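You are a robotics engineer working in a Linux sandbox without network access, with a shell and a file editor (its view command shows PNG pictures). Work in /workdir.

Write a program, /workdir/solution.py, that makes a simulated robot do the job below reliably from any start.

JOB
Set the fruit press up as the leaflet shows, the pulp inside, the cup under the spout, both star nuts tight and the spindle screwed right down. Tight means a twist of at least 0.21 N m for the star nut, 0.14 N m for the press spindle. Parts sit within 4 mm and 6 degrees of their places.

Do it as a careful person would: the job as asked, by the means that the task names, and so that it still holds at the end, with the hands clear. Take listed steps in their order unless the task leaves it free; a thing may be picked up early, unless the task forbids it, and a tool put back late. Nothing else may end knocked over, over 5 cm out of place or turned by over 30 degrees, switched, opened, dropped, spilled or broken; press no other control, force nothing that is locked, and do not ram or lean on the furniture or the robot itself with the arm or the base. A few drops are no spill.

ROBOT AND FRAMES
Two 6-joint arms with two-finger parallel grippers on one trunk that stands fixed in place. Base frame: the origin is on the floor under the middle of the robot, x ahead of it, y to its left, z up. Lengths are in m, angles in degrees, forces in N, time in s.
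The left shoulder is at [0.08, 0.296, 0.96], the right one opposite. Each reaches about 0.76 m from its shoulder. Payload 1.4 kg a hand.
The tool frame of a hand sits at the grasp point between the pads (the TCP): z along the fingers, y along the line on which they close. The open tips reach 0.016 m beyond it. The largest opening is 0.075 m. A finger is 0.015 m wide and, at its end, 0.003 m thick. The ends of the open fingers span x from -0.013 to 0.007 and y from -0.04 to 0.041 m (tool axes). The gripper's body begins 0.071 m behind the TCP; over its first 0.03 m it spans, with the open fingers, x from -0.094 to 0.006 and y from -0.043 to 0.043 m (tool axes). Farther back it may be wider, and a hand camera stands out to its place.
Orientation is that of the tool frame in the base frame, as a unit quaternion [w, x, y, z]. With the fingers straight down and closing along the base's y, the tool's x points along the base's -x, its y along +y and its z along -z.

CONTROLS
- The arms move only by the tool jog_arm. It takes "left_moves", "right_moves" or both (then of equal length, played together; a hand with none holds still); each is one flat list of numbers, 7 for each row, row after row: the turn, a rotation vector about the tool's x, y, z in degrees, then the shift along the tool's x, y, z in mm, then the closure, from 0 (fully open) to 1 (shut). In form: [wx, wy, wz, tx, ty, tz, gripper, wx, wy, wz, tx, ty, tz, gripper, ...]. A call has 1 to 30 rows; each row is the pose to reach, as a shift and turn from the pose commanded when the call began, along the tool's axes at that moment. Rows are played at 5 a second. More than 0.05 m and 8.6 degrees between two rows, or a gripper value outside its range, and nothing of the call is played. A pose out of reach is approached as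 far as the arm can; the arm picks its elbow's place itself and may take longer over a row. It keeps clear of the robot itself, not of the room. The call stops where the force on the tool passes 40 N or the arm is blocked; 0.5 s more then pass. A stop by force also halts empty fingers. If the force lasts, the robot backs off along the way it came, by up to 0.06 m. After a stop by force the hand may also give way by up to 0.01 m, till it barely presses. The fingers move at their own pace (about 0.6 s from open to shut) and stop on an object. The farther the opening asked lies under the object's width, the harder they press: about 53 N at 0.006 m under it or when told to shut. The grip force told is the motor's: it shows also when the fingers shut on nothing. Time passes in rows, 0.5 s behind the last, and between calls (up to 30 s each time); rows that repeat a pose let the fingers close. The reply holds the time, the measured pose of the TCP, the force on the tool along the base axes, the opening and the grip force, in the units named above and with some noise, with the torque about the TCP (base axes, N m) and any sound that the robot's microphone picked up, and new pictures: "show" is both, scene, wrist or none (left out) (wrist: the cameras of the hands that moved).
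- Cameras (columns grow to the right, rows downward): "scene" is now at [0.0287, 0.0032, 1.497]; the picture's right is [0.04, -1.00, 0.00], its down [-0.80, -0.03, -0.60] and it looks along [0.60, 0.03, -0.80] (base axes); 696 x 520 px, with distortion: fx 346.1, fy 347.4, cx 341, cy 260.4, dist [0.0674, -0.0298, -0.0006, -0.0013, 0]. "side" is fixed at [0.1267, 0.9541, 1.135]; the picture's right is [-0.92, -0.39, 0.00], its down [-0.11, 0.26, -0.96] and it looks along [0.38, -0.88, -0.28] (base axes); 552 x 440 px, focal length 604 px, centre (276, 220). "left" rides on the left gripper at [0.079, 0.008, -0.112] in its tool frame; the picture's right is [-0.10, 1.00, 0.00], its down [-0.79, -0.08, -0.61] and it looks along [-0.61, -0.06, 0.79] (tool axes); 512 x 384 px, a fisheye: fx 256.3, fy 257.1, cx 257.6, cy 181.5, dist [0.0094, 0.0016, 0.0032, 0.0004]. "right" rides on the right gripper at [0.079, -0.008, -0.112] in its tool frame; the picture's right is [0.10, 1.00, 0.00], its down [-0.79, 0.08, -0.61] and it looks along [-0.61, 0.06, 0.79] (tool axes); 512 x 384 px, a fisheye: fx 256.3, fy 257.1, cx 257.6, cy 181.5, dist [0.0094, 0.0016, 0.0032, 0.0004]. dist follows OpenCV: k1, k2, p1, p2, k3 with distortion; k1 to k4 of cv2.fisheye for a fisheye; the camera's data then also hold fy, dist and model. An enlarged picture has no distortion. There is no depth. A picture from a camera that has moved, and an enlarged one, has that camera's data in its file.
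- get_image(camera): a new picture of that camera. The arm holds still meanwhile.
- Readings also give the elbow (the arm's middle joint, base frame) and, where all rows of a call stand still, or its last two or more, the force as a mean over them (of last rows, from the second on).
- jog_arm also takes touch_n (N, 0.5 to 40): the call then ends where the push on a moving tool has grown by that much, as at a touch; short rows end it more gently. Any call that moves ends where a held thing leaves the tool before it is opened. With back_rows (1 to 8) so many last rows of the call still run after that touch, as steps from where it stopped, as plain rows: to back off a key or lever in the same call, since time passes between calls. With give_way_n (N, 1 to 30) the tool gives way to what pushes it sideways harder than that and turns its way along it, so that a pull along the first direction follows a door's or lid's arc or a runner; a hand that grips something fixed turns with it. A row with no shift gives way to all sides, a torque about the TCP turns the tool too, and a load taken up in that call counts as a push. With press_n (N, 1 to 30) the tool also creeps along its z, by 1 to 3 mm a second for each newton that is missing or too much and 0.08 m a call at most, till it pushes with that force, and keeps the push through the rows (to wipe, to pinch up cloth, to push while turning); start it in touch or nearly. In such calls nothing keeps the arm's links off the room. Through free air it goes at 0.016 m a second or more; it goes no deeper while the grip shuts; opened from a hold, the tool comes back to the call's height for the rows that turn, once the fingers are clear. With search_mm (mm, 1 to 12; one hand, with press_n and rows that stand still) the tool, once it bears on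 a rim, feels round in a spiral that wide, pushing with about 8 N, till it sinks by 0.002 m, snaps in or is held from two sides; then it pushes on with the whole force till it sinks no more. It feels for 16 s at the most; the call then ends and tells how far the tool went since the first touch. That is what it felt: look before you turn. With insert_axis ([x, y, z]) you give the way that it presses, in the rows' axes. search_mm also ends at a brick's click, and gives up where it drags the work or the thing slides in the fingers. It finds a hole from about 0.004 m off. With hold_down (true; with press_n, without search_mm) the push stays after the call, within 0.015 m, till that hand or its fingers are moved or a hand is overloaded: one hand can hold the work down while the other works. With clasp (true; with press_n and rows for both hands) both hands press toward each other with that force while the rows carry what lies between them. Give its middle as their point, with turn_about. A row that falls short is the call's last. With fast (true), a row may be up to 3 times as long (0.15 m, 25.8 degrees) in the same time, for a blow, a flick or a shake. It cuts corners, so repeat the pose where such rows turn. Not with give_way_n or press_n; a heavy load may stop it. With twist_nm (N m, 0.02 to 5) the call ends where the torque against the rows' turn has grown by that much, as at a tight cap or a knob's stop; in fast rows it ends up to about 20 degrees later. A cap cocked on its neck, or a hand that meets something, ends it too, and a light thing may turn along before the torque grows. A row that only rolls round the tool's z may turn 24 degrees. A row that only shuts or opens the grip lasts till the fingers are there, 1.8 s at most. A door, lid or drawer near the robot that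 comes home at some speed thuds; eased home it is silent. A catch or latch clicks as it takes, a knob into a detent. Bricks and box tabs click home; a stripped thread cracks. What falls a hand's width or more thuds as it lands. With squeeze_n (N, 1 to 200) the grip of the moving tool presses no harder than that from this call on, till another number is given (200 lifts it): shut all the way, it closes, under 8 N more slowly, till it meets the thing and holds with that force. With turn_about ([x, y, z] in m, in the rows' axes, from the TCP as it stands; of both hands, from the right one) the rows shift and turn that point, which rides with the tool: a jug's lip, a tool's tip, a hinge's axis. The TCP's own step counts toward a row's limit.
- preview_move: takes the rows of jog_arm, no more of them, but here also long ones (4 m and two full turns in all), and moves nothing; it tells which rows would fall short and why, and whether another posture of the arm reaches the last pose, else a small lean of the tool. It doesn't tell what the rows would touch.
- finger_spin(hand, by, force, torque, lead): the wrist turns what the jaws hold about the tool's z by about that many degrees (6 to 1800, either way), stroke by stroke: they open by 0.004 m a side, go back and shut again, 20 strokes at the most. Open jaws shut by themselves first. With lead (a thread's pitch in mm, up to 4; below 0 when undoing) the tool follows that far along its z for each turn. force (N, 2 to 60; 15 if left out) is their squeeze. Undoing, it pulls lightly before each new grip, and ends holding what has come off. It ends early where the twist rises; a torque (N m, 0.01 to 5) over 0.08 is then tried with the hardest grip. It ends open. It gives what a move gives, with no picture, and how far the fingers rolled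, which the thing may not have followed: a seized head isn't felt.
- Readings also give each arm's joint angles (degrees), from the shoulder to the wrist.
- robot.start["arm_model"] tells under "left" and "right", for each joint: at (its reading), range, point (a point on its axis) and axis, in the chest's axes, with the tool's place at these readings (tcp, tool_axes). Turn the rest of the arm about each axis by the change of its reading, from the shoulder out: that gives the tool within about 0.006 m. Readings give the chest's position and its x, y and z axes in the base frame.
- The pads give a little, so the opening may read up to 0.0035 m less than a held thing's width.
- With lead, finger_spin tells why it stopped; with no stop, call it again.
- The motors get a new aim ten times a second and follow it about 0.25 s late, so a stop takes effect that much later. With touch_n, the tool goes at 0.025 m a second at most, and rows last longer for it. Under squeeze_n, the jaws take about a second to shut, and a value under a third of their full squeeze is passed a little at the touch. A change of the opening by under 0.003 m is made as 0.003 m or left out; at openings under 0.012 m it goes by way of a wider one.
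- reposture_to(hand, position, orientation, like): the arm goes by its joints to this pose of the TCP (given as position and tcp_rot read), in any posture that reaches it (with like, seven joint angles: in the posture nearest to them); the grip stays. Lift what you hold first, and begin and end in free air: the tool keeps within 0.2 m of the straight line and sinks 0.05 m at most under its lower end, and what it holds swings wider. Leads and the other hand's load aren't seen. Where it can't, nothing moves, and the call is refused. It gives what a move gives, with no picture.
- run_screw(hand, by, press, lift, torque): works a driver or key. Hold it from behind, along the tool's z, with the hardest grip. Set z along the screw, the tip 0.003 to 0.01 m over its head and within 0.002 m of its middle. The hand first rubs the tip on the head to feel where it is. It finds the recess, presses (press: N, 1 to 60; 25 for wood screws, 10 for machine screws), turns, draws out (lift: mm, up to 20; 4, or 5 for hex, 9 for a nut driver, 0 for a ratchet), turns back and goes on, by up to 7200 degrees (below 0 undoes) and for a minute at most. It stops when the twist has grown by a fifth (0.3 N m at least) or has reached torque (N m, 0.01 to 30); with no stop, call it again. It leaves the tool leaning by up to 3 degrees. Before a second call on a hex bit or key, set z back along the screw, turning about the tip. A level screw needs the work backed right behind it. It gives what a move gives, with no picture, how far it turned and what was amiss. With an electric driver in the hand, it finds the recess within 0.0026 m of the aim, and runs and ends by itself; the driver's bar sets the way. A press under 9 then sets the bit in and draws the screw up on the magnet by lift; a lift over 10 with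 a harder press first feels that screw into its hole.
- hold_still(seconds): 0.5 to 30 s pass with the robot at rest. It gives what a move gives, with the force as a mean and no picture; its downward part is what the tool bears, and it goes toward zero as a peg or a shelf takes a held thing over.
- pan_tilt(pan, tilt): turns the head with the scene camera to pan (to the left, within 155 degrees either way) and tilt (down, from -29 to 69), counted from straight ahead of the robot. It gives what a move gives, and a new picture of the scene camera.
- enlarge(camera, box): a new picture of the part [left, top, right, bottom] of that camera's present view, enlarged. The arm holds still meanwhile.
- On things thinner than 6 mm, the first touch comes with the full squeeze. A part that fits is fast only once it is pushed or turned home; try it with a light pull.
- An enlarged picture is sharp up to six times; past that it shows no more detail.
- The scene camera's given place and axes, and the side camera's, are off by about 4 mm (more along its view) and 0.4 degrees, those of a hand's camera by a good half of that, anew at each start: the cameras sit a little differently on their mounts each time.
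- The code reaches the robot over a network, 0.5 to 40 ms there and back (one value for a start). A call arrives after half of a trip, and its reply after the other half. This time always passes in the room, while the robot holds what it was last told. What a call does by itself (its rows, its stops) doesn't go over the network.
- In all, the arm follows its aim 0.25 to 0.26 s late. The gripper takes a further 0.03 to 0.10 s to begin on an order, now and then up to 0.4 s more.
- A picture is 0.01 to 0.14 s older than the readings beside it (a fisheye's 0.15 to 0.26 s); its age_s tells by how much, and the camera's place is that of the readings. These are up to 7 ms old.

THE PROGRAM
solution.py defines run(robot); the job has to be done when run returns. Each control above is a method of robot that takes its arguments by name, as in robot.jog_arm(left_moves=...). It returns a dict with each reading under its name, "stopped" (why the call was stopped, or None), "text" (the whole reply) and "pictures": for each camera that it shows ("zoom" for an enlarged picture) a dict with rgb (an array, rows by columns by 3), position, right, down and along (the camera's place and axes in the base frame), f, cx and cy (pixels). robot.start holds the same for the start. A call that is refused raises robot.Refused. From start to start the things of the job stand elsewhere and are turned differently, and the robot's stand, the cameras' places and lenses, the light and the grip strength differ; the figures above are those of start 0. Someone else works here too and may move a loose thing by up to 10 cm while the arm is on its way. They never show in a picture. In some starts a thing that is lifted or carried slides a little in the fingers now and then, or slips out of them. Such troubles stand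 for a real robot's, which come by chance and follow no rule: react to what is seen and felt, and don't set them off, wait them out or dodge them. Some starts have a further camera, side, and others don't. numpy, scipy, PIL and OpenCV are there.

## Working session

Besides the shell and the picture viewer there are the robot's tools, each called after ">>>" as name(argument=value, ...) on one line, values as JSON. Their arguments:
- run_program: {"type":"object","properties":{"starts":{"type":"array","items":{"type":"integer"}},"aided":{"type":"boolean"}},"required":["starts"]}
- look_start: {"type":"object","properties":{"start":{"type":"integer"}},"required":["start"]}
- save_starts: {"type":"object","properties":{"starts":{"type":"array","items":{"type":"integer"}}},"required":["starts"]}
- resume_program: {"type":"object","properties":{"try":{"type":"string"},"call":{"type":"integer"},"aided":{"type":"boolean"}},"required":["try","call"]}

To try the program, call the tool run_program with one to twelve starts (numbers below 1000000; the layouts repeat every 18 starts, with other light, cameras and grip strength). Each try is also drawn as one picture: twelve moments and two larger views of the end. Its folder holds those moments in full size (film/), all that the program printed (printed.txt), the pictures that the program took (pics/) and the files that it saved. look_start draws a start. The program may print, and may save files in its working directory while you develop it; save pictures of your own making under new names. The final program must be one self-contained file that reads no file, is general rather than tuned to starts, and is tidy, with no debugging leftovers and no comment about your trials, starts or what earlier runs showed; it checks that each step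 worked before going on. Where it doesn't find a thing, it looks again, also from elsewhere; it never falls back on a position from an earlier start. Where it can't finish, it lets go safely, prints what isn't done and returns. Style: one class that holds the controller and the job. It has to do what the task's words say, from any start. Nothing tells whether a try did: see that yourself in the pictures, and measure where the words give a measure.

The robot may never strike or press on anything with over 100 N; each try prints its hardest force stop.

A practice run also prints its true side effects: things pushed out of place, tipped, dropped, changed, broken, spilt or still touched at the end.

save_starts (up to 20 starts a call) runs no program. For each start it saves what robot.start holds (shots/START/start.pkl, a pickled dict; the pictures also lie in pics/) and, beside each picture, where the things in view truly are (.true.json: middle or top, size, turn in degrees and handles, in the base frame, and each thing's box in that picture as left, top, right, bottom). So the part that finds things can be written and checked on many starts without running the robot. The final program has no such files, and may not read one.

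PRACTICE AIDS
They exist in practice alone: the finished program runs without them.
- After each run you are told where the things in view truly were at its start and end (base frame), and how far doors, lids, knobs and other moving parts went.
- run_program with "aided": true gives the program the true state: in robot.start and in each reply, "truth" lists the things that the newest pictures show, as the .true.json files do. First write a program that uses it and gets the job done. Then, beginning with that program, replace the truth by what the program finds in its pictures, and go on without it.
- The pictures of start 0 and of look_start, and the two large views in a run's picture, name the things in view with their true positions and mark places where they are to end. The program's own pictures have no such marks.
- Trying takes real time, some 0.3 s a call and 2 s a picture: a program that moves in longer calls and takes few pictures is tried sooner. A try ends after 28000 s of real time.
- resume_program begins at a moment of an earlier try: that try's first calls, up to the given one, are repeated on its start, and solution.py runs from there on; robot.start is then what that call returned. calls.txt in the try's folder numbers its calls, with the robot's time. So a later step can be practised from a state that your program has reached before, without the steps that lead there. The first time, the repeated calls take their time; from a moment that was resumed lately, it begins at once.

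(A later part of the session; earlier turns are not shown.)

```bash
cd /workdir && cat src/f_core.py
```

```text
# ---------------------------------------------------------------- the controller and the job

# What is calibrated. For each arm: its joints' zero errors, their backlash, its camera's mount, its own stand, and
# what error is left in the present posture. Then the scene camera's mount and the place of the base.
ZERO, LASH, MOUNT, STAND, DRIFT = ({h: np.arange(6) + 6 * k + 30 * i for i, h in enumerate(HANDS)} for k in range(5))
MOUNT["scene"], BASE = np.arange(60, 66), np.arange(66, 72)
DRIFT_SPREAD = spread(0.35, 0.05)
PARK = {h: np.radians([60 * SIDE[h], -15, 110, 80, 0, 0]) for h in HANDS}
PLATFORM = prism(oblong(-400, 160, -440, 440), 0, 850)
NO_GAP = 0.03
HOVER = 44.0
LOOSE = ("rack", "beam", "plate", "hoop", "strainer", "parcel", "block", "cup", "spindle", "nut0", "nut1")


class FruitPress:
    """A step that cannot be done raises RuntimeError."""

    def __init__(self, robot):
        self.robot = robot
        self.random = np.random.default_rng(0)
        chest = np.array(robot.start["chest position"])
        self.shoulder = {h: chest + [0.06, 0.3 * SIDE[h], 0] for h in HANDS}
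        arm = np.r_[np.radians([1.5, 1.2, 1.2, 2.5, 2.5, 2.5, 0.12, 0.08, 0.06, 0.06, 0.08, 0.1]), spread(2, 0.3),
                    spread((5, 5, 3), (0.5, 0.6, 0.1)), DRIFT_SPREAD]
        self.cal = np.zeros(72)
        self.cal_doubt = np.diag(np.r_[arm, arm, spread((4, 4, 6), 0.4), spread((50, 50, 6), (0.03, 0.03, 10))] ** 2)
        self.calibrated = set()
        self.read, self.q = {}, {}
        self.lash_side = {h: np.zeros(6) for h in HANDS}
        self.note(robot.start)
        self.aim = dict(self.q)
        self.lag = {h: np.stack([np.radians([0, -0.25, -0.15, 0, 0, 0]), JOINT_FRICTION], 1) for h in HANDS}
        self.lag_doubt = {h: np.tile(np.diag(np.radians([0.2, 0.25]) ** 2), (6, 1, 1)) for h in HANDS}
        self.opening = {h: FULL_OPENING for h in HANDS}
        self.lens = {c: dict(robot.start["pictures"][c]) for c in (*HANDS, "scene")}
        self.camera_place = {h: apply(inv(self.read[h]), self.lens[h]["position"]) for h in HANDS}
        for c in self.lens:
            self.locate_camera(c, self.lens[c])
        self.place = {}
        self.shapes = dict(SHAPES)
        self.table = 0.74
        self.ground = None
        self.held = None
        self.seated = {}
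        self.racked = {}

    # ------------------------------------------------------------ readings and calibration

    def note(self, reply):
        self.last, self.fresh = reply, True
        for h in HANDS:
            self.read[h] = frame(reply[h + "_position"], Rotation.from_quat(np.roll(reply[h + "_tcp_rot"], -1)).as_matrix())
            self.follow(h, joints_for(self.shoulder[h], self.read[h]))
        return reply

    def follow(self, h, q):
        """Notes that the motors have gone on to q: backlash is taken up and the error left over fades."""
        step, self.q[h] = q - self.q.get(h, q), q
        self.lash_side[h] = np.clip(self.lash_side[h] + step / math.radians(0.15), -1, 1)
        keep = math.exp(-max(0.0, math.degrees(norm(step)) - 0.3) / 25)
        self.cal[DRIFT[h]] *= keep
        self.cal_doubt[DRIFT[h]] *= keep
        self.cal_doubt[:, DRIFT[h]] *= keep
        self.cal_doubt[DRIFT[h], DRIFT[h]] += (1 - keep ** 2) * DRIFT_SPREAD ** 2

    def joints(self, h):
        """Where the joints truly are."""
        return self.q[h] + self.cal[ZERO[h]] - self.cal[LASH[h]] * self.lash_side[h]

    def stand(self, h, cal=None):
        """Takes frames from where the arm's model has them to where they are."""
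        return nudged(frame(self.shoulder[h]), (self.cal if cal is None else cal)[STAND[h]]) @ frame(-self.shoulder[h])

    def tools_at(self, h, Q):
        return self.stand(h) @ chain(self.shoulder[h], Q)[0]

    def tool(self, h):
        return nudged(self.tools_at(h, self.joints(h)), self.cal[DRIFT[h]])

    def joints_at(self, h, T):
        return joints_for(self.shoulder[h], inv(self.stand(h)) @ np.asarray(T))

    def room_in_joints(self, h, Q):
        return np.minimum(joint_room(Q - self.cal[ZERO[h]]), np.degrees(Q[..., 2] - JOINT_LOW[2]) / 3)

    def gap(self, h):
        return self.last[h + "_finger_gap"] / MM

    def locate_camera(self, camera, pic):
        """Notes what is needed to place a picture's camera under any calibration."""
        pic["camera"], pic["given"] = camera, camera_frame(pic)
        if camera in HANDS:
            pic["given"] = frame(self.camera_place[camera], self.read[camera][:3, :3].T @ pic["given"][:3, :3])
            pic["q"], pic["lash_side"] = self.q[camera], self.lash_side[camera]
        pic["frame"] = self.camera_at(pic, self.cal)
        return pic

    def camera_at(self, pic, cal):
        h = pic["camera"]
        if h == "scene":
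            A = np.kron(np.eye(2), self.lens[h]["given"][:3, :3])
            return nudged(pic["given"], A @ cal[MOUNT[h]])
        T = self.stand(h, cal) @ chain(self.shoulder[h], pic["q"] + cal[ZERO[h]] - cal[LASH[h]] * pic["lash_side"])[0]
        return nudged(T, cal[DRIFT[h]]) @ nudged(pic["given"], cal[MOUNT[h]])

    def apparent_base(self, pic, cal):
        """Where the base would seem to be in the picture if cal were the truth, and how that changes with cal."""
        def seems(x):
            return pic["frame"] @ inv(self.camera_at(pic, x)) @ nudged(self.place["base"], x[BASE])

        h, T, J = pic["camera"], seems(cal), np.zeros((6, len(cal)))
        for i in np.r_[MOUNT[h], BASE, (*ZERO[h], *LASH[h], *STAND[h], *DRIFT[h]) if h in HANDS else ()].astype(int):
            J[:, i] = gap_to(T, seems(cal + 1e-5 * (np.arange(len(cal)) == i))) * 1e5
        return T, J

    def sight_base(self, pic, least=0.5):
        """Measures the base in the picture and improves the calibration by it. Tells whether it was seen."""
        expected, J = self.apparent_base(pic, self.cal)
        S = J @ self.cal_doubt @ J.T
        width = float(np.sqrt(np.trace(S[:3, :3])))
        model, blockers = self.model_of("base"), self.blockers(pic, *self.parts_of("base"))
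        for _ in range(1 if width < 0.003 else 4):
            seen, share, H = best_fit(pic, model, expected, 2 * S + doubt(0.7, 0.15), blockers, self.random)
            if share > least:
                break
        self.share = share
        if share < least:
            return False
        noise = np.linalg.inv(H + np.linalg.inv(doubt(30, 10))) + doubt((0.2, 0.2, 0.5), 0.1, pic["frame"])
        cal = self.cal
        for _ in range(3 if width > 0.003 else 1):
            expected, J = self.apparent_base(pic, cal) if cal is not self.cal else (expected, J)
            K = self.cal_doubt @ J.T @ np.linalg.inv(J @ self.cal_doubt @ J.T + noise)
            cal = self.cal + K @ (gap_to(expected, seen) + J @ (cal - self.cal))
        self.cal_doubt = self.cal_doubt - K @ J @ self.cal_doubt
        self.cal_doubt = (self.cal_doubt + self.cal_doubt.T) / 2
        self.put_base(nudged(self.place["base"], cal[BASE]))
        self.cal, self.cal[BASE] = cal, 0
        pic["frame"] = self.camera_at(pic, self.cal)
        return True

    def put_base(self, T):
        """Notes the base's place, with all that sits on it; the table's height goes by it."""
        for name in self.place:
            self.place[name] = frame((T[2, 3] - self.table) * UP) @ self.place[name]
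        self.place["base"], self.table = T, T[2, 3]
        self.place.update({name: T @ seat for name, seat in self.seated.items()})

    # ------------------------------------------------------------ moving

    def friction(self, h, q):
        """How far each joint trails its aim; the shoulder's friction grows with the reach."""
        reach = UPPER_ARM * math.sin(q[1]) + FOREARM * math.sin(q[1] + q[2] - FOREARM_KINK)
        return self.lag[h][:, 1] + np.radians([0, 1.7 * (reach - 0.36), 0, 0, 0, 0])

    def sag(self, h, q, force, point):
        """How much farther the joints must be aimed to exert this force at a point (in the tool's frame)."""
        J = jacobian(self.shoulder[h], q, apply(chain(self.shoulder[h], q)[0], point))
        return J[:3].T @ force / JOINT_STIFFNESS

    def play(self, h, path, rest=0, press=0.0, free=True, **options):
        """Takes the arm along a path of joint angles, aiming beyond it by what friction and load hold it back.

        rest rows are added at the end, press newtons push downward there, and free tells that nothing is touched.
        """
        q, way, side, aims = self.joints(h), np.zeros(6), self.lash_side[h], []
        for k, goal in enumerate(path):
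            way = np.clip(way + (goal - q) / math.radians(0.08), -1, 1)
            side = np.clip(side + (goal - q) / math.radians(0.15), -1, 1)
            q = goal
            lift = (self.held["weight"] if self.held and self.held["hand"] == h else 0.0) - press * (k + 1) / len(path)
            point = self.held["grip"][:3, 3] if self.held else np.zeros(3)
            aims.append(goal - self.cal[ZERO[h]] + self.cal[LASH[h]] * side + self.lag[h][:, 0] + self.friction(h, goal) * way
                        + (self.sag(h, goal, lift * UP, point) if lift else 0))
        done = self.send(h, aims + aims[-1:] * rest, path, **options)
        if done and free and rest >= 2:
            self.learn_lag(h, way, path[-1] - self.joints(h))
        return done

    def send(self, h, aims, path=(), **options):
        """Plays the aims as rows, with more rows where a step is too long. Tells whether it got to their end."""
        rows = [(self.aim[h], chain(self.shoulder[h], self.aim[h])[0])]
        for aim in aims:
            start, step = rows[-1][0], gap_to(rows[-1][1], chain(self.shoulder[h], aim)[0])
            n = max(1, math.ceil(norm(step[:3]) / 0.047), math.ceil(math.degrees(norm(step[3:])) / 8.2))
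            rows += [(q, chain(self.shoulder[h], q)[0]) for q in np.linspace(start, aim, n + 1)[1:]]
        for q in path[2:-3]:
            self.follow(h, q - self.cal[ZERO[h]])
        for first in range(1, len(rows), 30):
            chunk, origin = rows[first:first + 30], inv(rows[first - 1][1])
            moves = [np.r_[np.degrees(rotvec(origin @ T)), (origin @ T)[:3, 3] / MM, 1 - self.opening[h] / FULL_OPENING] for _, T in chunk]
            reply = self.robot.jog_arm(**{h + "_moves": np.ravel(moves).tolist()}, **options)
            if reply["stopped"] or first + 30 >= len(rows):
                self.note(reply)
            self.aim[h] = self.q[h] if reply["stopped"] else chunk[-1][0]
            if reply["stopped"]:
                return False
        return True

    def learn_lag(self, h, way, miss):
        """Improves each moved joint's bias and friction by how far it fell short."""
        for j in np.flatnonzero((np.abs(way) > 0.99) & (np.abs(miss) < math.radians(2.5))):
            P, row = self.lag_doubt[h][j] + np.diag(np.radians([0.07, 0.04]) ** 2), np.array([1, way[j]])
            K = P @ row / (row @ P @ row + JOINT_SCATTER[j] ** 2)
            self.lag[h][j] += K * miss[j]
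            self.lag_doubt[h][j] = P - np.outer(K, row @ P)

    def line_to(self, h, T, step=12.0):
        """Joint angles along the straight way of the tool to T, about step millimetres apart and easing off at the end."""
        start, drift = self.tools_at(h, self.joints(h)), self.cal[DRIFT[h]]
        way = gap_to(start, nudged(T, -drift))
        n = max(2, math.ceil(1.3 * max(norm(way[:3]) / MM / step, math.degrees(norm(way[3:])) / 6)))
        return self.joints_at(h, [nudged(start, way * math.sin(math.pi / 2 * k / n)) for k in range(1, n + 1)])

    def glide(self, h, T, step=12.0, rest=3, **options):
        path = self.line_to(h, T, step)
        if self.room_in_joints(h, path).min() < min(0.0, self.room_in_joints(h, self.joints(h))) - 1:
            raise RuntimeError("a straight move is out of reach")
        return self.play(h, path, rest, **options)

    def settle(self, h, goal, tolerance, point=np.eye(4), tries=5):
        """Brings a frame that rides with the tool to goal, moving only those joints that are worth their scatter."""
        for _ in range(tries):
            q, now = self.joints(h), self.tool(h) @ point
            error = gap_to(now, goal) / tolerance
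            if norm(error[:2]) < 1 and np.abs(error).max() < 1:
                return True
            J, choices = jacobian(self.shoulder[h], q, apply(inv(self.stand(h)), now[:3, 3])) / tolerance[:, None], []
            for moved in map(np.array, itertools.product((0, 1), repeat=6)):
                A = J * moved
                step = np.linalg.solve(A.T @ A + 50 * np.eye(6), A.T @ error)
                step *= np.abs(step) > math.radians(0.08)
                choices.append((np.sum((error - J @ step) ** 2) + np.sum((J * JOINT_SCATTER * (step != 0)) ** 2), step))
            step = min(choices, key=lambda c: c[0])[1]
            if not step.any():
                break
            self.play(h, [q + step / 2, q + step], 3)
        return np.abs(gap_to(self.tool(h) @ point, goal) / tolerance).max() < 2

    def set_opening(self, h, opening, **options):
        self.opening[h] = opening
        self.send(h, [self.aim[h]] * 2, **options)

    # ------------------------------------------------------------ keeping clear

    def shape_of(self, name):
        return self.shapes[kind_of(name)]

    def surroundings(self, h):
        """The robot's own stand and its other, parked arm, as solids."""
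        y = -SIDE[h]
        return [PLATFORM, prism(oblong(-200, 90, -110, 110), 0, 1600), tube(75, 850, 1050, at=(60, 300 * SIDE[h])),
                tube(110, 850, 1330, at=(80, 340 * y)), tube(90, 985, 1330, at=(150, 465 * y))]

    def clearance(self, h, Q, opening, skip=(), carried=None, fine=False):
        """For each posture in Q the least distance of hand, wrist and carried part (name, grip) from anything else.

        With fine, as for a slow and measured move, the fingertips' distance counts up to threefold.
        """
        spheres = hand_spheres(SIDE[h], round(opening))
        own = len(spheres)
        if carried:
            edges = self.shape_of(carried[0])["edges"][::3, :3]
            spheres = np.vstack([spheres, np.c_[apply(carried[1], edges), np.zeros(len(edges))]])
            skip = (*skip, carried[0])
        centres, radii = arm_spheres(self.shoulder[h], np.atleast_2d(Q), spheres)
        P = apply(self.stand(h), centres.reshape(-1, 3))
        d = np.minimum(P[:, 2] - self.table, np.minimum(P[:, 1] - self.ground[:, 1].min(), 0.1))
        near = (P[:, 0] < 0.32) & (np.tile(np.arange(len(radii)), len(centres)) < len(radii) - 2)
        d[near] = np.minimum(d[near], distance(self.surroundings(h), P[near]))
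        low = np.flatnonzero(P[:, 2] < self.table + 0.36)
        for name, T in self.place.items():
            if name not in skip:
                model = self.shape_of(name)
                near = low[((P[low] - T[:3, 3]) ** 2).sum(1) < (model["radius"] + 0.06) ** 2]
                d[near] = np.minimum(d[near], distance(model["solids"], apply(inv(T), P[near])))
        d = d.reshape(len(centres), -1) - radii
        d[:, :own] *= np.interp(spheres[:own, 2], [-0.04, 0], [1, 3]) if fine else 1
        return np.minimum(np.delete(d, np.s_[own:len(spheres)], 1).min(1), d[:, own:len(spheres)].min(1, initial=NO_GAP))

    def carried(self, h):
        return (self.held["name"], self.held["grip"]) if self.held and self.held["hand"] == h else None

    def joint_path(self, h, stops):
        """Joint angles through the stops, in rows as long as they may be, gentle at both ends."""
        fine = np.vstack([np.linspace(a, b, 20, endpoint=False) for a, b in zip(stops, stops[1:])] + [stops[-1]])
        T = chain(self.shoulder[h], fine)[0]
        turn = np.linalg.norm(np.diff(T[:, :3, :3], axis=0), axis=(1, 2)) / math.sqrt(2)
        along = np.r_[0, np.cumsum(np.maximum(np.linalg.norm(np.diff(T[:, :3, 3], axis=0), axis=1) / 0.04, turn / math.radians(7)) + 1e-9)]
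        speed = np.minimum(1.0, np.minimum(np.arange(1, math.ceil(along[-1]) + 4), np.arange(math.ceil(along[-1]) + 3, 0, -1)) / 3.5)
        at = np.cumsum(speed) / speed.sum() * along[-1]
        return np.stack([np.interp(at, along, fine[:, j]) for j in range(6)], 1)

    def route(self, h, goal):
        """A clear path from the present posture to goal, over higher postures where the direct one is not."""
        start = self.joints(h)
        margin = 0.02 if h in self.calibrated else 0.029
        opening = max(self.gap(h), self.opening[h])
        ends = self.clearance(h, [start, goal], opening, carried=self.carried(h))
        lifts = np.radians([[-10, 0, 0], [-10, 10, -15], [-20, 20, -10], [0, -8, -10]])
        options = [[]] + [[(t, size * lift) for t in at] for size in (0.5, 1, 2) for at in ([0.5], [0.05, 0.95]) for lift in lifts]
        options += [[(t, self.random.normal([-0.25, 0, -0.2], 0.25)) for t in np.sort(self.random.random(2))] for _ in range(150)]
        best = (-np.inf, None)
        for vias in options:
            stops = [start + t * (goal - start) + np.r_[0, lift, 0, 0] for t, lift in vias]
            path = self.joint_path(h, [start, *[q.clip(JOINT_LOW + 0.12, JOINT_HIGH - 0.12) for q in stops], goal])
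            fine = np.vstack([path, (path[1:] + path[:-1]) / 2])
            p, ends_at = self.tools_at(h, fine)[:, :3, 3], self.tools_at(h, [start, goal])[:, :3, 3]
            need = np.minimum(margin, (ends[:, None] - 0.002 + 0.15 * np.linalg.norm(p - ends_at[:, None], axis=2)).min(0))
            slack = (self.clearance(h, fine, opening, carried=self.carried(h)) - need).min()
            if slack >= 0:
                return path
            best = max(best, (slack, path), key=lambda b: b[0])
        if best[0] < -0.008:
            raise RuntimeError("there is no clear way for the arm")
        return best[1]

    def go(self, h, goal, rest=4):
        """Takes the arm to the posture goal, after parking the other one."""
        other = HANDS[h == "left"]
        if goal is not PARK[h]:
            self.park(other)
        for _ in range(3):
            if self.play(h, self.route(h, goal), rest):
                return
        raise RuntimeError("the arm is blocked")

    def park(self, h):
        if np.abs(self.joints(h) - PARK[h]).max() > math.radians(10):
            self.go(h, PARK[h], 0)
```

```bash
cd /workdir && cat src/g_see.py src/h_plan.py src/i_handle.py src/j_screw.py
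```

```text
    # ------------------------------------------------------------ seeing

    def picture(self, camera, P=None):
        """A new picture of the camera, enlarged on the points P if there are any."""
        lens = self.lens[camera]
        if camera in HANDS and not self.fresh:
            self.note(self.robot.hold_still(seconds=0.5))
        self.fresh = False
        if P is None:
            return self.locate_camera(camera, dict(self.robot.get_image(camera=camera)["pictures"][camera]))
        now = dict(lens, q=self.q.get(camera), lash_side=self.lash_side.get(camera))
        U, size = pixels(dict(lens, frame=self.camera_at(now, self.cal)), P), np.array(lens["rgb"].shape[1::-1])
        low, high = U.min(0).clip(0, size), U.max(0).clip(0, size)
        box = np.clip(max(high - low) + 16, 100, 300) * np.array([1, 0.75])
        corner = np.clip((low + high - box) / 2, 0, size - box)
        reply = self.robot.enlarge(camera=camera, box=[int(v) for v in (*corner, *(corner + box))])
        return self.locate_camera(camera, dict(reply["pictures"]["zoom"]))

    def bounds(self, name, T=None, margin=0.0):
        """Points that span a thing, with a margin."""
        P = self.shape_of(name)["edges"][:, :3]
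        return apply(self.place[name] if T is None else T, P + margin * unit(P - P.mean(0)))

    def blockers(self, pic, *names):
        """What may hide the things named in a picture."""
        out = [(self.shape_of(n)["solids"], T, -0.5 * MM) for n, T in self.place.items() if n not in names and n != "leaflet"]
        if pic["camera"] in HANDS:
            h = pic["camera"]
            out.append((hand_solids(self.gap(h)), self.tool(h), -1.5 * MM))
            if self.carried(h) and self.held["name"] not in names:
                out.append((self.shape_of(self.held["name"])["solids"], self.tool(h) @ self.held["grip"], -2 * MM))
        return out

    def viewpoints(self, h, point, reach=(0.26, 0.36), skip=()):
        """Clear postures from which the hand's camera has the point in view, at a distance within reach."""
        n, yaw = 400, heading(point - self.shoulder[h])
        frames = []
        for turn, tilt, roll, angle, d in self.random.uniform((-110, -10, -20, 14, reach[0]), (110, 45, 20, 24, reach[1]), (n, 5)):
            sight = self.camera_place[h] + d * spun(1, -angle)[:3, 2]
            frames.append(hand_frame(point, yaw + turn, tilt) @ spun(0, roll) @ frame(-sight))
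        Q, frames = self.joints_at(h, frames), np.array(frames)
        good = np.flatnonzero(self.room_in_joints(h, Q) > 8)
        good = good[self.clearance(h, Q[good], FULL_OPENING, carried=self.carried(h)) >= 0.029] if len(good) else good
        blockers = [(self.shape_of(name)["solids"], T, -5 * MM) for name, T in self.place.items() if name not in skip]
        return Q[[i for i in good if not skip or unblocked(point[None], apply(frames[i], self.camera_place[h]), blockers)[0]]]

    def calibrate(self, h):
        """Looks at the base from postures that differ as much as they can."""
        if h in self.calibrated:
            return
        self.park(HANDS[h == "left"])
        middle = apply(self.place["base"], [0.02, 0, 0.05])
        Q = self.viewpoints(h, middle)
        weights = np.array([3, 1.5, 1, 1.5, 1.5, 0.6])
        visited, seen = [], 0
        for _ in range(10):
            if seen == 6 or not len(Q):
                break
            apart = [np.linalg.norm((Q - q) * weights, axis=1) for q in visited]
            visited.append(Q[np.argmax(np.min(apart, 0)) if visited else np.argmin(np.abs(Q - Q.mean(0)).sum(1))])
            self.go(h, visited[-1], 5)
            before = {name: inv(self.place["base"]) @ T for name, T in self.place.items()}
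            seen += self.sight_base(self.picture(h, middle + around(0.125, 0)), 0.6)
            self.place = {name: self.place["base"] @ T for name, T in before.items()}
        if seen < 3:
            raise RuntimeError(f"the {h} hand's camera does not find the base")
        self.calibrated.add(h)

    def rests(self, name):
        """The ways in which a thing may lie on the table."""
        return [lying_spindle()] if name == "spindle" else [np.eye(4)]

    def parts_of(self, name):
        """A thing with those others that are measured as one with it."""
        return (name, *{"rack": self.racked, "base": [n for n in ("hoop", "beam") if n in self.seated]}.get(name, ()))

    def model_of(self, name):
        if name == "rack":
            return rack_shape(self.racked.values())
        return joined(self.shape_of(name), [(self.shape_of(n), self.seated[n]) for n in self.parts_of(name)[1:]])

    def overlaps(self, name, T):
        """Tells whether the thing at T would lie within another one."""
        for other, B in self.place.items():
            if other not in self.parts_of(name):
                for a, b, between in ((name, other, inv(B) @ T), (other, name, inv(T) @ B)):
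                    P = np.vstack([np.zeros((0, 3))] + [P for _, P in self.shape_of(a)["inside"]])
                    if np.any(distance(self.shape_of(b)["solids"], apply(between, P)) < -3 * MM):
                        return True
        return False

    def search(self, pics, names, least=1.1):
        """Searches the free table in the pictures for the things named and notes their places; the best fits come first."""
        ground, found = self.ground * [1, 1, 0] + self.table * UP, []
        for pic, name in itertools.product(pics, {kind_of(n): n for n in names}.values()):
            others = [(self.shape_of(n)["solids"], T, 0.0) for n, T in self.place.items()]
            found += [(score, kind_of(name), T) for score, T in
                      find_thing(pic, self.model_of(name), self.rests(name), ground, others, self.blockers(pic))]
        for score, kind, T in sorted(found, key=lambda f: -f[0]):
            name = next((n for n in names if kind_of(n) == kind and n not in self.place), None)
            if name and score >= least and not self.overlaps(name, T):
                self.put(name, T)
        return all(name in self.place for name in names)

    def measure(self, pic, name, prior, covariance):
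        """Fits a thing that is about at prior to the picture; gives its frame and the share of its edges that were met."""
        return best_fit(pic, self.model_of(name), prior, covariance, self.blockers(pic, *self.parts_of(name)), self.random)[:2]

    def put(self, name, T):
        """Notes a thing's place, with what it holds."""
        if name == "base":
            self.put_base(T)
        self.place[name] = T
        if name == "rack":
            self.place.update({stave: T @ RACK_POCKETS[k] for stave, k in self.racked.items()})

    def overview(self, pan=0.0, tilt=56.0):
        reply = self.note(self.robot.pan_tilt(pan=pan, tilt=tilt))
        self.lens["scene"] = dict(reply["pictures"]["scene"], given=camera_frame(reply["pictures"]["scene"]))
        return self.locate_camera("scene", self.lens["scene"])

    def tiles(self):
        """Enlarged pictures from the head of the table around the base."""
        middle = self.place["base"][:3, 3]
        return [self.picture("scene", middle + points([-0.22, 0.24], [y - 0.24, y + 0.24], [0])) for y in (0.3, 0, -0.34)]

    def survey(self):
        """Parks the arms and finds the things from the head."""
        for h in HANDS:
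            self.play(h, self.joint_path(h, [self.joints(h), np.r_[self.joints(h)[0], PARK[h][1:]], PARK[h]]))
        pic = self.overview()
        self.ground = table_top(pic, self.table)
        if not self.search([pic], ["base"]) or not self.sight_base(self.picture("scene", self.bounds("base"))):
            raise RuntimeError("the press base is not to be seen")
        pic["frame"] = self.camera_at(pic, self.cal)
        self.racked = {f"stave{k}": k for k in range(10)}
        pics = self.tiles()
        self.search([pic], ["rack", "beam"])
        self.search(pics, [n for n in LOOSE if n not in self.place and kind_of(n) not in ("nut", "spindle")])
        self.shapes["leaflet"] = leaflet_shape(pic, self.place["base"], self.blockers(pic))
        self.place["leaflet"] = flat(0, 0, self.table)
        self.search(pics, [n for n in LOOSE if n not in self.place], 0.95)

    # ------------------------------------------------------------ choosing grips

    def turnings(self, name):
        """The turns about its own axis that make no difference to a thing."""
        return np.array([spun(2, a) for a in np.arange(0, 360, self.shape_of(name)["period"] or 15)])

    def efforts(self, h, tools, openings, skip=()):
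        """How awkward each way is, from near limits and near things; infinite where it cannot be gone.

        tools holds the tool's frames as [way, stop], and openings the jaws' opening on each way.
        """
        Q = self.joints_at(h, tools)
        room = self.room_in_joints(h, Q).min(1) - 2
        clear = np.where(room > 0, NO_GAP, 0)
        for stop, opening in itertools.product(range(Q.shape[1]), set(openings)):
            ways = np.flatnonzero((clear > 0) & (openings == opening))
            if len(ways):
                clear[ways] = np.minimum(clear[ways], self.clearance(h, Q[ways, stop], opening, skip, fine=True))
        return np.where(clear > 0, 3 / (room.clip(0) + 0.5) + 3 / (clear.clip(0) / MM + 0.5), np.inf)

    def holds(self, h, name, options, stops, skip=()):
        """For each grip the least effort of holding the thing at all the frames stops, and the turn that gives it."""
        turnings, poses = self.turnings(name), np.array([g["pose"] for g in options])
        tools = np.array(stops)[None, None] @ turnings[None, :, None] @ poses[:, None, None]
        openings = np.repeat([g["opening"] for g in options], len(turnings))
        effort = self.efforts(h, tools.reshape(-1, len(stops), 4, 4), openings, skip).reshape(len(options), -1)
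        return effort.min(1), turnings[effort.argmin(1)]

    def ways_to_take(self, h, name, T, options):
        """The grips with which the hand can take the thing from T."""
        effort, turn = self.holds(h, name, options, [T, raised(T, HOVER / 2), raised(T, HOVER)])
        return [{"hand": h, "grip": g, "take": t, "effort": e + g["cost"]} for g, e, t in zip(options, effort, turn) if e < np.inf]

    def ways_to_put(self, h, name, target, options):
        """For each grip the easiest way to put the thing in its place, or None."""
        best, T = [None] * len(options), self.target_frame(target)
        for approach, drop in itertools.product(target["approaches"], target["drops"]) if options else ():
            corners = np.array([*approach, (0, 0, drop)], float)
            stops = [T @ shift(*p) for p in (*corners[::-1], *(corners[1:] + corners[:-1]) / 2)]
            effort, turn = self.holds(h, name, options, stops, [name])
            for i, e in enumerate(effort + 0.06 * drop):
                if e < (best[i]["effort"] if best[i] else np.inf):
                    best[i] = {"effort": e, "put": turn[i], "approach": approach, "drop": drop}
        return best

    def target_frame(self, target):
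        return target["pose"] if target.get("on table") else self.place["base"] @ target["pose"]

    def plans(self, name, target, T=None, hands=HANDS):
        """The ways to take a thing from T and put it in its place with one grip, the easiest first."""
        found = []
        for h in hands:
            takes = self.ways_to_take(h, name, self.place[name] if T is None else T, GRIPS[kind_of(name)])
            puts = self.ways_to_put(h, name, target, [way["grip"] for way in takes])
            found += [{**take, **put, "effort": take["effort"] + put["effort"]} for take, put in zip(takes, puts) if put]
        return sorted(found, key=lambda plan: plan["effort"])

    # ------------------------------------------------------------ taking and putting

    def close(self, h, squeeze):
        """Shuts the jaws until they stand still; gives their gap."""
        self.opening[h] = 0.0
        for _ in range(6):
            before = self.gap(h)
            self.send(h, [self.aim[h]] * 2, squeeze_n=squeeze)
            if self.last[h + "_grasp_force"] > 0.6 * min(squeeze, 30) or abs(self.gap(h) - before) < 0.2:
                break
        return self.gap(h)

    def look_at(self, h, name, covariance=doubt((5, 5, 2), (0.4, 0.4, 2))):
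        """Measures a thing on the table with the hand's camera. Tells whether it is there."""
        whole = "rack" if name in self.racked else name
        pic = self.picture(h, np.vstack([self.bounds(name, margin=0.025), self.bounds(whole)]))
        T, share = self.measure(pic, whole, self.place[whole], covariance)
        if share > 0.5:
            self.put(whole, T)
        return share > 0.5

    def take(self, name, plan):
        """Takes a thing up. Tells whether the hand holds it."""
        h, grip = plan["hand"], plan["grip"]

        def goal():
            return self.place[name] @ plan["take"] @ grip["pose"]

        self.opening[h] = grip["opening"]
        self.go(h, self.joints_at(h, raised(goal(), HOVER)))
        if not self.look_at(h, name):
            return False
        self.glide(h, raised(goal(), HOVER - 12), rest=0)
        self.glide(h, goal(), 9)
        self.settle(h, goal() @ shift(*PAD), spread((1.5, 1.5, 1.2), 2), shift(*PAD))
        off = inv(self.tool(h) @ shift(*PAD)) @ goal() @ shift(*PAD)
        gap = self.close(h, SQUEEZE.get(kind_of(name), 40))
        if not -5 < gap - grip["width"] < 3:
            self.set_opening(h, grip["opening"])
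            self.glide(h, raised(self.tool(h), HOVER), rest=0)
            return False
        off = frame(off[:3, 3] * [1, 0, 1], rot(rotvec(off) * [0, 1, 0]))
        self.held = {"name": name, "hand": h, "weight": WEIGHT.get(kind_of(name), 0.3), "gap": gap, "kind of grip": grip,
                     "grip": shift(*PAD) @ off @ inv(grip["pose"] @ shift(*PAD))}
        for register in (self.place, self.racked, self.seated):
            register.pop(name, None)
        self.glide(h, raised(self.tool(h), HOVER), 10, rest=0, free=False)
        return True

    def held_frame(self):
        return self.tool(self.held["hand"]) @ self.held["grip"]

    def look_in_hand(self, around_it, loose=1.0):
        """Measures the press and the held thing in one picture that also shows the points around_it."""
        h, name = self.held["hand"], self.held["name"]
        pic = self.picture(h, np.vstack([self.bounds(name, self.held_frame(), 0.005), around_it]))
        seen = self.sight_base(pic)
        tool, prior = self.tool(h), self.held_frame()
        covariance = doubt(loose * np.array([1.5, 1.0, 1.5]), loose * np.array([0.8, 2.5, 0.8]), tool, prior[:3, 3] - apply(tool, PAD * MM))
        T, share = self.measure(pic, name, prior, covariance)
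        if share > 0.5:
            self.held["grip"] = inv(tool) @ T
        return seen and share > 0.5

    def lower(self, target, plan):
        """Brings the held thing into its place. Tells whether it got there."""
        h, name = self.held["hand"], self.held["name"]

        def part_at(offset):
            return self.target_frame(target) @ shift(*offset) @ plan["put"]

        def tool_at(offset):
            return part_at(offset) @ inv(self.held["grip"])

        over, rim = (0, 0, target["entry"] + 3), apply(self.place["base"], around(0.062, RING_TOP * MM))
        tolerance = spread((target["play"], target["play"], 1.2), (1.2, 1.2, 1.5 if self.shape_of(name)["period"] else 20))
        self.go(h, self.joints_at(h, tool_at(plan["approach"][0])))
        self.look_in_hand(rim)
        for offset in plan["approach"][1:]:
            self.glide(h, tool_at(offset), 7, rest=0)
        for attempt in range(4):
            self.glide(h, tool_at(over), 7)
            self.look_in_hand(rim, 0.4)
            self.settle(h, part_at(over), tolerance, self.held["grip"])
            for z in (max(plan["drop"], target["entry"] - 6), plan["drop"]):
                self.glide(h, tool_at((0, 0, z)), 4, free=False, press=0.5)
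                short = (self.held_frame()[2, 3] - part_at((0, 0, z))[2, 3]) / MM
                if short > 3:
                    break
            else:
                return True
        return False

    def release(self, T):
        """Lets the held thing go, which then is expected at T, and draws the hand back."""
        h, name = self.held["hand"], self.held["name"]
        self.set_opening(h, self.held["kind of grip"]["opening"])
        self.place[name], self.held = T, None
        self.glide(h, raised(self.tool(h), 30), 9)

    # ------------------------------------------------------------ screwing

    def sweep(self, name, T, hands=HANDS):
        """The hand and grip that can turn a thing at T farthest, with the turns at which its stroke begins and ends."""
        yaws, best = np.arange(360, 0, -7.5), (-np.inf,)
        turnings = np.array([spun(2, a) for a in yaws])
        for h, grip in itertools.product(hands, GRIPS[kind_of(name)][4:16]):
            tools = (frame(T[:3, 3]) @ turnings @ grip["pose"])[:, None]
            free = np.tile(self.efforts(h, tools, np.full(len(yaws), grip["opening"]), [name]) < 1.3, 2)
            for first in np.flatnonzero(free[:len(yaws)]):
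                span = 7.5 * (min(np.argmin(free[first:]), 25) - 1)
                best = max(best, (span - 60 * grip["cost"], h, grip, yaws[first], span), key=lambda b: b[0])
        return best[1:]

    def swing(self, h, axis, angle, sink=0.0, step=7.0, **options):
        """Swings the tool clockwise about the upright line through the point axis while it sinks by so many millimetres."""
        start, n = self.tools_at(h, self.joints(h)), max(2, math.ceil(abs(angle) / step))
        tools = [frame(axis) @ shift(z=-sink * t) @ spun(2, -angle * t) @ frame(-axis) @ start for t in np.arange(1, n + 1) / n]
        return self.play(h, self.joints_at(h, tools), **options)
```

```bash
cd /workdir && cat dev.py solution.py build.sh; cat tmp/off.py tmp/fits.py; ls runs; ls runs/015_start4 runs/015_start4/fit; tail -60 runs/015_start4/log.txt
```

```text
import os
os.environ['OPENBLAS_NUM_THREADS']='1'
import sys,pickle,time,faulthandler,traceback; sys.path.insert(0,'/workdir')
import press
from press import *
cv2.setNumThreads(1)
np.set_printoptions(suppress=True,linewidth=200,precision=2)
D=np.degrees; RAD=np.radians; U1=spread(1,1)
def watchdog(sec): faulthandler.dump_traceback_later(sec,exit=True,file=open('watchdog.txt','w'))
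def slim(p): return {k:v for k,v in p.items() if not isinstance(k,tuple) and k!='colours'}
class Counting:
    def __init__(s,robot,n=0): s._r=robot; s.start=robot.start; s.Refused=robot.Refused; s.n=n
    def __getattr__(s,k):
        f=getattr(s._r,k)
        def g(**kw):
            s.n+=1; return f(**kw)
        return g
def f1(v): return ' '.join('%.1f'%x for x in np.ravel(v))
class Dev(FruitPress):
    """logs everything"""
    LOG=None; pics=[]
    def log(s,*a): print('[%d %.0fs]'%(s.robot.n,s.last['t']),*a,file=Dev.LOG)
    def picture(s,c,P=None):
        p=super().picture(c,P); p['n']=s.robot.n; return p
    def keep(s,pic,tag,model,T,prior,bl):
        E=seen_edges(pic,model,T,bl); pic.setdefault('marks',[]).append(pixels(pic,apply(T,E[:,:3])))
        im=pic['rgb'][:,:,::-1].copy()
        for U,c in zip(pic['marks'],[(255,255,0),(0,255,0),(255,0,255)]*5):
            for u in U-.5: cv2.circle(im,(int(u[0]*8),int(u[1]*8)),6,c,-1,cv2.LINE_AA,3)
        os.makedirs('fit',exist_ok=True); cv2.imwrite('fit/%04d.jpg'%pic.get('n',0),im)
        pickle.dump((slim(pic),tag,model,prior,T,bl),open('fit/%04d_%s.pkl'%(pic.get('n',0),tag),'wb'))
    def sight_base(s,pic,*a,**k):
        e,_=s.apparent_base(pic,s.cal); f0=pic['frame']; b0=s.place['base']; ok=super().sight_base(pic,*a,**k)
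        s.log('  base',pic['camera'],ok,'share %.2f'%s.share,'moved',f1(gap_to(e,f0@inv(pic['frame'])@s.place['base'])/U1),'| base',f1(gap_to(b0,s.place['base'])[[0,1,2,5]]/U1[[0,1,2,5]]))
        s.keep(pic,'base',s.model_of('base'),s.place['base'],e,s.blockers(pic,*s.parts_of('base'))); return ok
    def measure(s,pic,name,prior,cov,*a,**k):
        T,sh=super().measure(pic,name,prior,cov,*a,**k); s.log('  measure',name,'%.2f'%sh,f1(gap_to(prior,T)/U1))
        s.keep(pic,name,s.model_of(name),T,(prior,cov),s.blockers(pic,*s.parts_of(name))); return T,sh
    def glide(s,h,T,*a,**k):
        pt=s.held['grip'] if s.held else np.eye(4); d=gap_to(s.tool(h),T); ok=super().glide(h,T,*a,**k)
        if k.get('rest',3): s.log('  glide',f1(d[:3]*1e3),'err',f1(gap_to(T@pt,s.tool(h)@pt)/U1),'F',f1(s.last[h+'_force']),s.last['stopped'] or '')
        return ok
    def settle(s,h,goal,tol,point=np.eye(4),**k):
        n=s.robot.n; e=gap_to(goal,s.tool(h)@point)/U1; ok=super().settle(h,goal,tol,point,**k); s.log('  settle',ok,s.robot.n-n,f1(e),'->',f1(gap_to(goal,s.tool(h)@point)/U1)); return ok
    def close(s,h,sq):
        n=s.robot.n; g=super().close(h,sq); s.log('  close',s.robot.n-n,'gap %.1f'%g,s.last[h+'_grasp_force']); return g
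    def note(s,r):
        if r.get('stopped') or 'ound' in r.get('text','').replace('round',''): s.log('  !!',r.get('stopped'),[l for l in r.get('text','').split('\n') if 'ound' in l][:2])
        return super().note(r)
    def save(s,tag):
        d={k:v for k,v in s.__dict__.items() if k!='robot'}; d['lens']={c:slim(p) for c,p in s.lens.items()}
        os.makedirs('ck',exist_ok=True); pickle.dump((d,s.robot.n),open(f'ck/{tag}.pkl','wb')); s.log('CHECKPOINT',tag,'cpu %.0f'%time.process_time())
def boot(robot,cls,ck=None,sec=3000):
    watchdog(sec); Dev.LOG=open('log.txt','w',buffering=1)
    if not ck: return cls(Counting(robot))
    d,n=pickle.load(open('/workdir/runs/'+ck,'rb')); j=cls.__new__(cls); j.__dict__.update(d); j.robot=Counting(robot,n); j.shapes.update(SHAPES); return j
def tilt_of(g): return round(math.degrees(math.atan2(np.hypot(*g['pose'][:2,2]),-g['pose'][2,2])))
def say(p): return f"{p['hand']} tilt {tilt_of(p['grip'])} w {p['grip']['width']} drop {p['drop']} via {p['approach'][0]} effort {p['effort']:.1f}"
import sys; sys.path.insert(0,'/workdir')
from dev import *
def run(robot):
    j=boot(robot,Dev,'014_start4/ck/nut_on.pkl',900); h='left'; n='nut0'; B=j.place['base']; axis=apply(B,[0,.0864,.19])
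    def rel(T): return f1(apply(inv(B),T[:3,3])*1e3-[0,86.4,0])
    def st(tag): j.log(tag,'nut',rel(j.held_frame()),'yaw %.1f'%heading(j.held_frame()[:3,0]),'lag',f1(D(j.aim[h]-j.q[h])),'F',f1(j.last[h+'_force']),'M',j.last[h+'_ft_torque'],j.last['stopped'] or '')
    st('start'); T=j.tool(h); q=j.joints(h)
    for d in (2,4,6,9,12):
        j.play(h,[j.joints_at(h,raised(T,-d))],3,free=False); st('down %d'%d)
    j.release(j.held_frame()); 
    for k in range(14):
        hh,g,yaw,span=j.sweep(n,j.place[n],[h]) if k==0 else (hh,g,yaw,span)
        if k==0: j.log(hh,tilt_of(g),yaw,span); j.opening[h]=g['opening']; j.go(h,j.joints_at(h,raised(frame(j.place[n][:3,3])@spun(2,yaw)@g['pose'],25)))
        pic=j.picture(h,j.bounds(n,margin=.05)); j.sight_base(pic); T,sh=j.measure(pic,n,j.place[n],doubt((.7,.7,2),1)); B=j.place['base']; j.log('seen',rel(T))
        j.place[n]=frame((*apply(B,[0,.0864,0])[:2],T[2,3]))
        j.glide(h,j.place[n]@spun(2,yaw)@g['pose'],6); gap=j.close(h,20)
        j.held=dict(name=n,hand=h,weight=0,grip=inv(j.tool(h))@j.place[n]); j.held['kind of grip']=g; P=j.place.pop(n); st('gripped')
        j.swing(h,P[:3,3],span,sink=1.0,rest=3,free=False,press=1.5); st('turned')
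        j.place[n]=frame((*P[:2,3],j.held_frame()[2,3])); j.held=None; j.set_opening(h,g['opening']); j.glide(h,j.place[n]@spun(2,yaw-span)@g['pose'],rest=0); j.swing(h,P[:3,3],-span,rest=3)
    j.save('end'); j.picture(h,j.bounds(n,margin=.03)); j.glide(h,raised(j.tool(h),30))
#!/bin/bash
cd /workdir; cat src/[a-z]_*.py > press.py
from fake import *
from multiprocessing import Pool
cv2.setNumThreads(1)
FOUND=pickle.load(open('/workdir/tmp/found.pkl','rb'))
def world(k):
    j=FruitPress(Fake(k)); pl,j.shapes['leaflet'],j.ground,j.table=FOUND[k]; j.place=dict(pl); j.racked={f"stave{k}":k for k in range(10)}; j.calibrated=set(HANDS); return j
def tilt_of(g): return round(math.degrees(math.atan2(np.hypot(*g['pose'][:2,2]),-g['pose'][2,2])))
def say(P): return '--' if not P else f"{P[0]['hand'][0]}{tilt_of(P[0]['grip'])}{'e' if P[0]['grip']['width']==24 else ''}/{P[0]['drop']}:{P[0]['effort']:.1f}"
def sit(j,n,t): j.seated[n]=t['pose']; j.racked.pop(n,None); j.place[n]=j.place['base']@t['pose']
import sys,glob,cv2,numpy as np
# fits.py run scale ncols n1 n2 ...
run,sc,nc=sys.argv[1],float(sys.argv[2]),int(sys.argv[3]); ims=[]
for n in sys.argv[4:]:
    r,n=(n.split(':') if ':' in n else (run,n))
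    f=glob.glob(f'/workdir/runs/*{r}/fit/{int(n):04d}.jpg')+glob.glob(f'/workdir/runs/*{r}/pics/{int(n):03d}_*.png')
    im=cv2.resize(cv2.imread(f[0]),None,fx=sc,fy=sc,interpolation=cv2.INTER_AREA); cv2.putText(im,n,(3,14),0,.5,(0,0,255),2); ims.append(im)
h=max(i.shape[0] for i in ims); w=max(i.shape[1] for i in ims); g=np.zeros((h*-(-len(ims)//nc),w*nc,3),np.uint8)
for k,i in enumerate(ims): g[k//nc*h:k//nc*h+i.shape[0],k%nc*w:k%nc*w+i.shape[1]]=i
cv2.imwrite('/workdir/tmp/m.png',g)
002_start0
003_start0
004_start1
004_start13
004_start2
005_start0
005_start3
005_start4
005_start5
005_start6
005_start7
005_start8
005_start9
006_start10
006_start11
006_start12
006_start14
006_start15
006_start16
006_start17
007_start4
008_start12
008_start8
009_start12
009_start8
010_start4
011_start0
011_start4
012_start0
013_start4
014_start4
015_start4
runs/015_start4:
calls.txt
ck
film
film.png
fit
log.txt
pics
printed.txt
solution.py
watchdog.txt

runs/015_start4/fit:
0101.jpg
0101_base.pkl
0101_nut0.pkl
0108.jpg
0108_base.pkl
0108_nut0.pkl
0115.jpg
0115_base.pkl
0115_nut0.pkl
0123.jpg
0123_base.pkl
0123_nut0.pkl
0130.jpg
0130_base.pkl
0130_nut0.pkl
0137.jpg
0137_base.pkl
0137_nut0.pkl
0144.jpg
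0144_base.pkl
0144_nut0.pkl
0151.jpg
0151_base.pkl
0151_nut0.pkl
0158.jpg
0158_base.pkl
0158_nut0.pkl
0166.jpg
0166_base.pkl
0166_nut0.pkl
0173.jpg
0173_base.pkl
0173_nut0.pkl
0180.jpg
0180_base.pkl
0180_nut0.pkl
0187.jpg
0187_base.pkl
0187_nut0.pkl
0194.jpg
0194_base.pkl
0194_nut0.pkl
[139 318s] gripped nut 0.1 -0.0 189.4 yaw -0.0 lag -0.0 0.9 -0.7 -0.9 -0.1 0.5 F -3.5 2.3 -0.3 M [-0.01, -0.05, 0.06] 
[140 324s] turned nut 5.4 -15.2 188.6 yaw -179.0 lag -0.6 -0.8 0.2 -1.8 -2.1 1.2 F 5.2 -3.7 1.9 M [0.1, -0.12, 0.06] 
[144 333s]   base left False share 0.02 moved 0.0 0.0 0.0 0.0 -0.0 0.0 | base 0.0 0.0 0.0 0.0
[144 333s]   measure nut0 0.27 -0.3 0.5 2.1 -0.2 -0.1 -0.0
[144 333s] seen 0.4 -0.5 190.7
[145 335s]   glide -0.6 -0.7 3.5 err 1.6 1.7 1.3 0.3 -0.2 0.4 F 0.3 -1.3 -1.6 
[146 337s]   close 1 gap 28.3 16.0
[146 337s] gripped nut 0.1 -0.0 190.7 yaw -0.0 lag -0.2 -1.7 -0.5 -1.0 0.6 -0.4 F 4.9 -3.3 -0.4 M [-0.08, 0.04, -0.03] 
[147 344s] turned nut 4.1 -15.8 190.0 yaw -178.8 lag -0.7 -1.5 1.3 -2.6 -2.5 1.4 F 9.1 -5.7 4.0 M [-0.01, -0.25, 0.1] 
[151 352s]   base left False share 0.04 moved 0.0 0.0 0.0 -0.0 0.0 0.0 | base 0.0 0.0 0.0 0.0
[151 352s]   measure nut0 0.34 -0.8 0.4 0.6 -0.2 -0.2 -0.0
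[151 352s] seen 0.8 -0.4 190.6
[152 354s]   glide -0.0 1.2 1.2 err 0.9 0.6 -0.2 -0.1 -0.3 0.1 F 8.7 -7.7 3.8 
[153 356s]   close 1 gap 28.6 16.5
[153 356s] gripped nut 0.1 -0.0 190.6 yaw 0.0 lag 0.4 -1.3 0.0 -1.1 0.1 0.3 F 8.3 -8.5 3.1 M [0.15, 0.07, 0.09] 
[154 363s] turned nut 4.3 -16.4 189.7 yaw -179.0 lag -0.7 -1.1 0.4 -2.2 -2.8 1.2 F 9.7 -7.0 4.5 M [0.17, 0.04, 0.07] 
[158 371s]   base left False share 0.03 moved 0.0 0.0 0.0 0.0 -0.0 -0.0 | base 0.0 0.0 0.0 0.0
[158 371s]   measure nut0 0.27 -0.9 0.7 2.2 -0.2 -0.2 0.0
[158 371s] seen 1.0 -0.7 191.9
[159 373s]   glide -1.4 -1.0 1.4 err 0.9 -0.1 2.2 -0.2 -0.3 0.2 F 3.2 -2.0 -0.7 
[160 373s]   !! stopped in row 1 (left hand): the held thing left the tool; the commanded pose is now the measured one []
[161 376s]   close 2 gap 0.0 20.1
[161 376s] gripped nut 0.1 -0.0 191.9 yaw -0.0 lag -0.0 0.1 -0.1 0.1 0.0 0.1 F -0.7 0.6 -0.6 M [-0.01, 0.02, 0.0] 
[162 383s] turned nut 9.0 1.5 193.3 yaw 179.8 lag 0.1 -1.0 1.2 -1.2 0.2 0.9 F 7.2 -7.1 6.2 M [-0.01, 0.0, 0.09] 
[166 391s]   base left False share 0.04 moved 0.0 0.0 0.0 0.0 -0.0 -0.0 | base 0.0 0.0 0.0 0.0
[166 391s]   measure nut0 0.24 -0.4 -0.2 -1.7 0.0 -0.1 -0.0
[166 391s] seen 0.5 0.2 191.6
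[167 393s]   glide -0.3 1.8 -2.5 err 0.5 -0.0 -1.5 0.4 0.2 0.0 F -9.3 5.7 -4.1 
[168 395s]   close 1 gap 28.3 16.3
[168 395s] gripped nut 0.1 -0.0 191.6 yaw -0.0 lag 0.5 0.8 -0.3 -1.0 -0.4 0.6 F -8.4 4.1 0.2 M [0.03, -0.1, 0.01] 
[169 401s] turned nut 4.3 -15.7 191.7 yaw -179.2 lag -0.7 -1.0 0.7 -2.5 -3.0 1.0 F 9.8 -6.9 5.4 M [0.19, 0.07, 0.12] 
[173 410s]   base left False share 0.03 moved 0.0 0.0 0.0 0.0 -0.0 -0.0 | base 0.0 0.0 0.0 0.0
[173 410s]   measure nut0 0.29 -0.4 0.3 -0.0 -0.2 -0.0 0.0
[173 410s] seen 0.4 -0.3 191.7
[174 412s]   glide -1.2 0.6 -1.1 err -0.7 0.6 -0.2 0.1 0.2 -0.1 F 8.2 -5.8 2.7 
[175 414s]   close 1 gap 28.3 16.6
[175 414s] gripped nut 0.1 -0.0 191.7 yaw -0.0 lag 0.0 -1.0 -0.1 -0.9 -0.1 -0.7 F 8.5 -7.6 3.3 M [0.18, 0.17, -0.03] 
[176 420s] turned nut 4.6 -15.8 190.7 yaw -178.9 lag -0.7 -1.3 1.0 -2.6 -3.0 1.3 F 7.8 -5.0 4.9 M [0.03, -0.26, 0.06] 
[180 429s]   base left False share 0.03 moved 0.0 0.0 0.0 -0.0 -0.0 -0.0 | base 0.0 0.0 0.0 0.0
[180 429s]   measure nut0 0.34 -1.0 0.5 0.7 -0.2 -0.3 -0.0
[180 429s] seen 1.1 -0.5 191.4
[181 431s]   glide -1.4 -0.0 0.9 err 0.3 0.3 -0.2 0.2 -0.1 0.0 F 10.4 -6.8 2.8 
[182 432s]   close 1 gap 28.1 15.8
[182 432s] gripped nut 0.1 -0.0 191.4 yaw -0.0 lag -0.1 -1.1 -0.1 -0.7 0.4 0.2 F 8.3 -5.8 2.8 M [-0.02, 0.1, 0.03] 
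[183 439s] turned nut 4.4 -16.0 190.4 yaw -179.2 lag -0.7 -1.0 0.5 -2.3 -3.0 0.9 F 8.6 -6.5 5.3 M [0.18, -0.05, 0.11] 
[187 447s]   base left False share 0.04 moved 0.0 0.0 0.0 0.0 0.0 0.0 | base 0.0 0.0 0.0 0.0
[187 447s]   measure nut0 0.27 0.2 -0.2 -0.4 0.0 -0.1 0.0
[187 447s] seen -0.1 0.2 190.0
[188 449s]   glide -1.2 -0.7 1.4 err 0.1 0.6 -0.5 0.1 -0.3 0.1 F -8.4 6.5 -3.4 
[189 451s]   close 1 gap 28.6 16.3
[189 451s] gripped nut 0.1 -0.0 190.0 yaw -0.0 lag 0.0 1.1 -0.8 -0.6 -0.5 0.5 F -8.3 5.7 0.4 M [0.0, -0.01, 0.09] 
[190 457s] turned nut 5.5 -15.0 189.5 yaw -178.9 lag -0.6 -0.9 0.4 -2.1 -3.0 1.4 F 8.7 -5.5 4.2 M [0.02, -0.21, 0.12] 
[194 466s]   base left False share 0.04 moved 0.0 0.0 0.0 -0.0 0.0 0.0 | base 0.0 0.0 0.0 0.0
[194 466s]   measure nut0 0.29 -0.4 0.3 0.5 -0.1 -0.1 -0.0
[194 466s] seen 0.5 -0.3 189.9
[195 468s]   glide -0.7 -0.3 2.7 err -0.0 0.4 -0.9 0.0 -0.0 0.1 F -9.4 7.6 -4.2 
[196 470s]   close 1 gap 28.6 16.2
[196 470s] gripped nut 0.1 -0.0 189.9 yaw -0.0 lag -0.1 0.9 -0.5 -0.9 -0.5 0.4 F -6.7 5.2 0.4 M [-0.1, -0.09, 0.06] 
[197 476s] turned nut 5.0 -15.0 188.9 yaw -179.0 lag -0.7 -1.2 0.9 -2.3 -2.8 1.3 F 8.7 -4.6 4.3 M [-0.04, -0.23, 0.1] 
[200 485s] CHECKPOINT end cpu 7
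```

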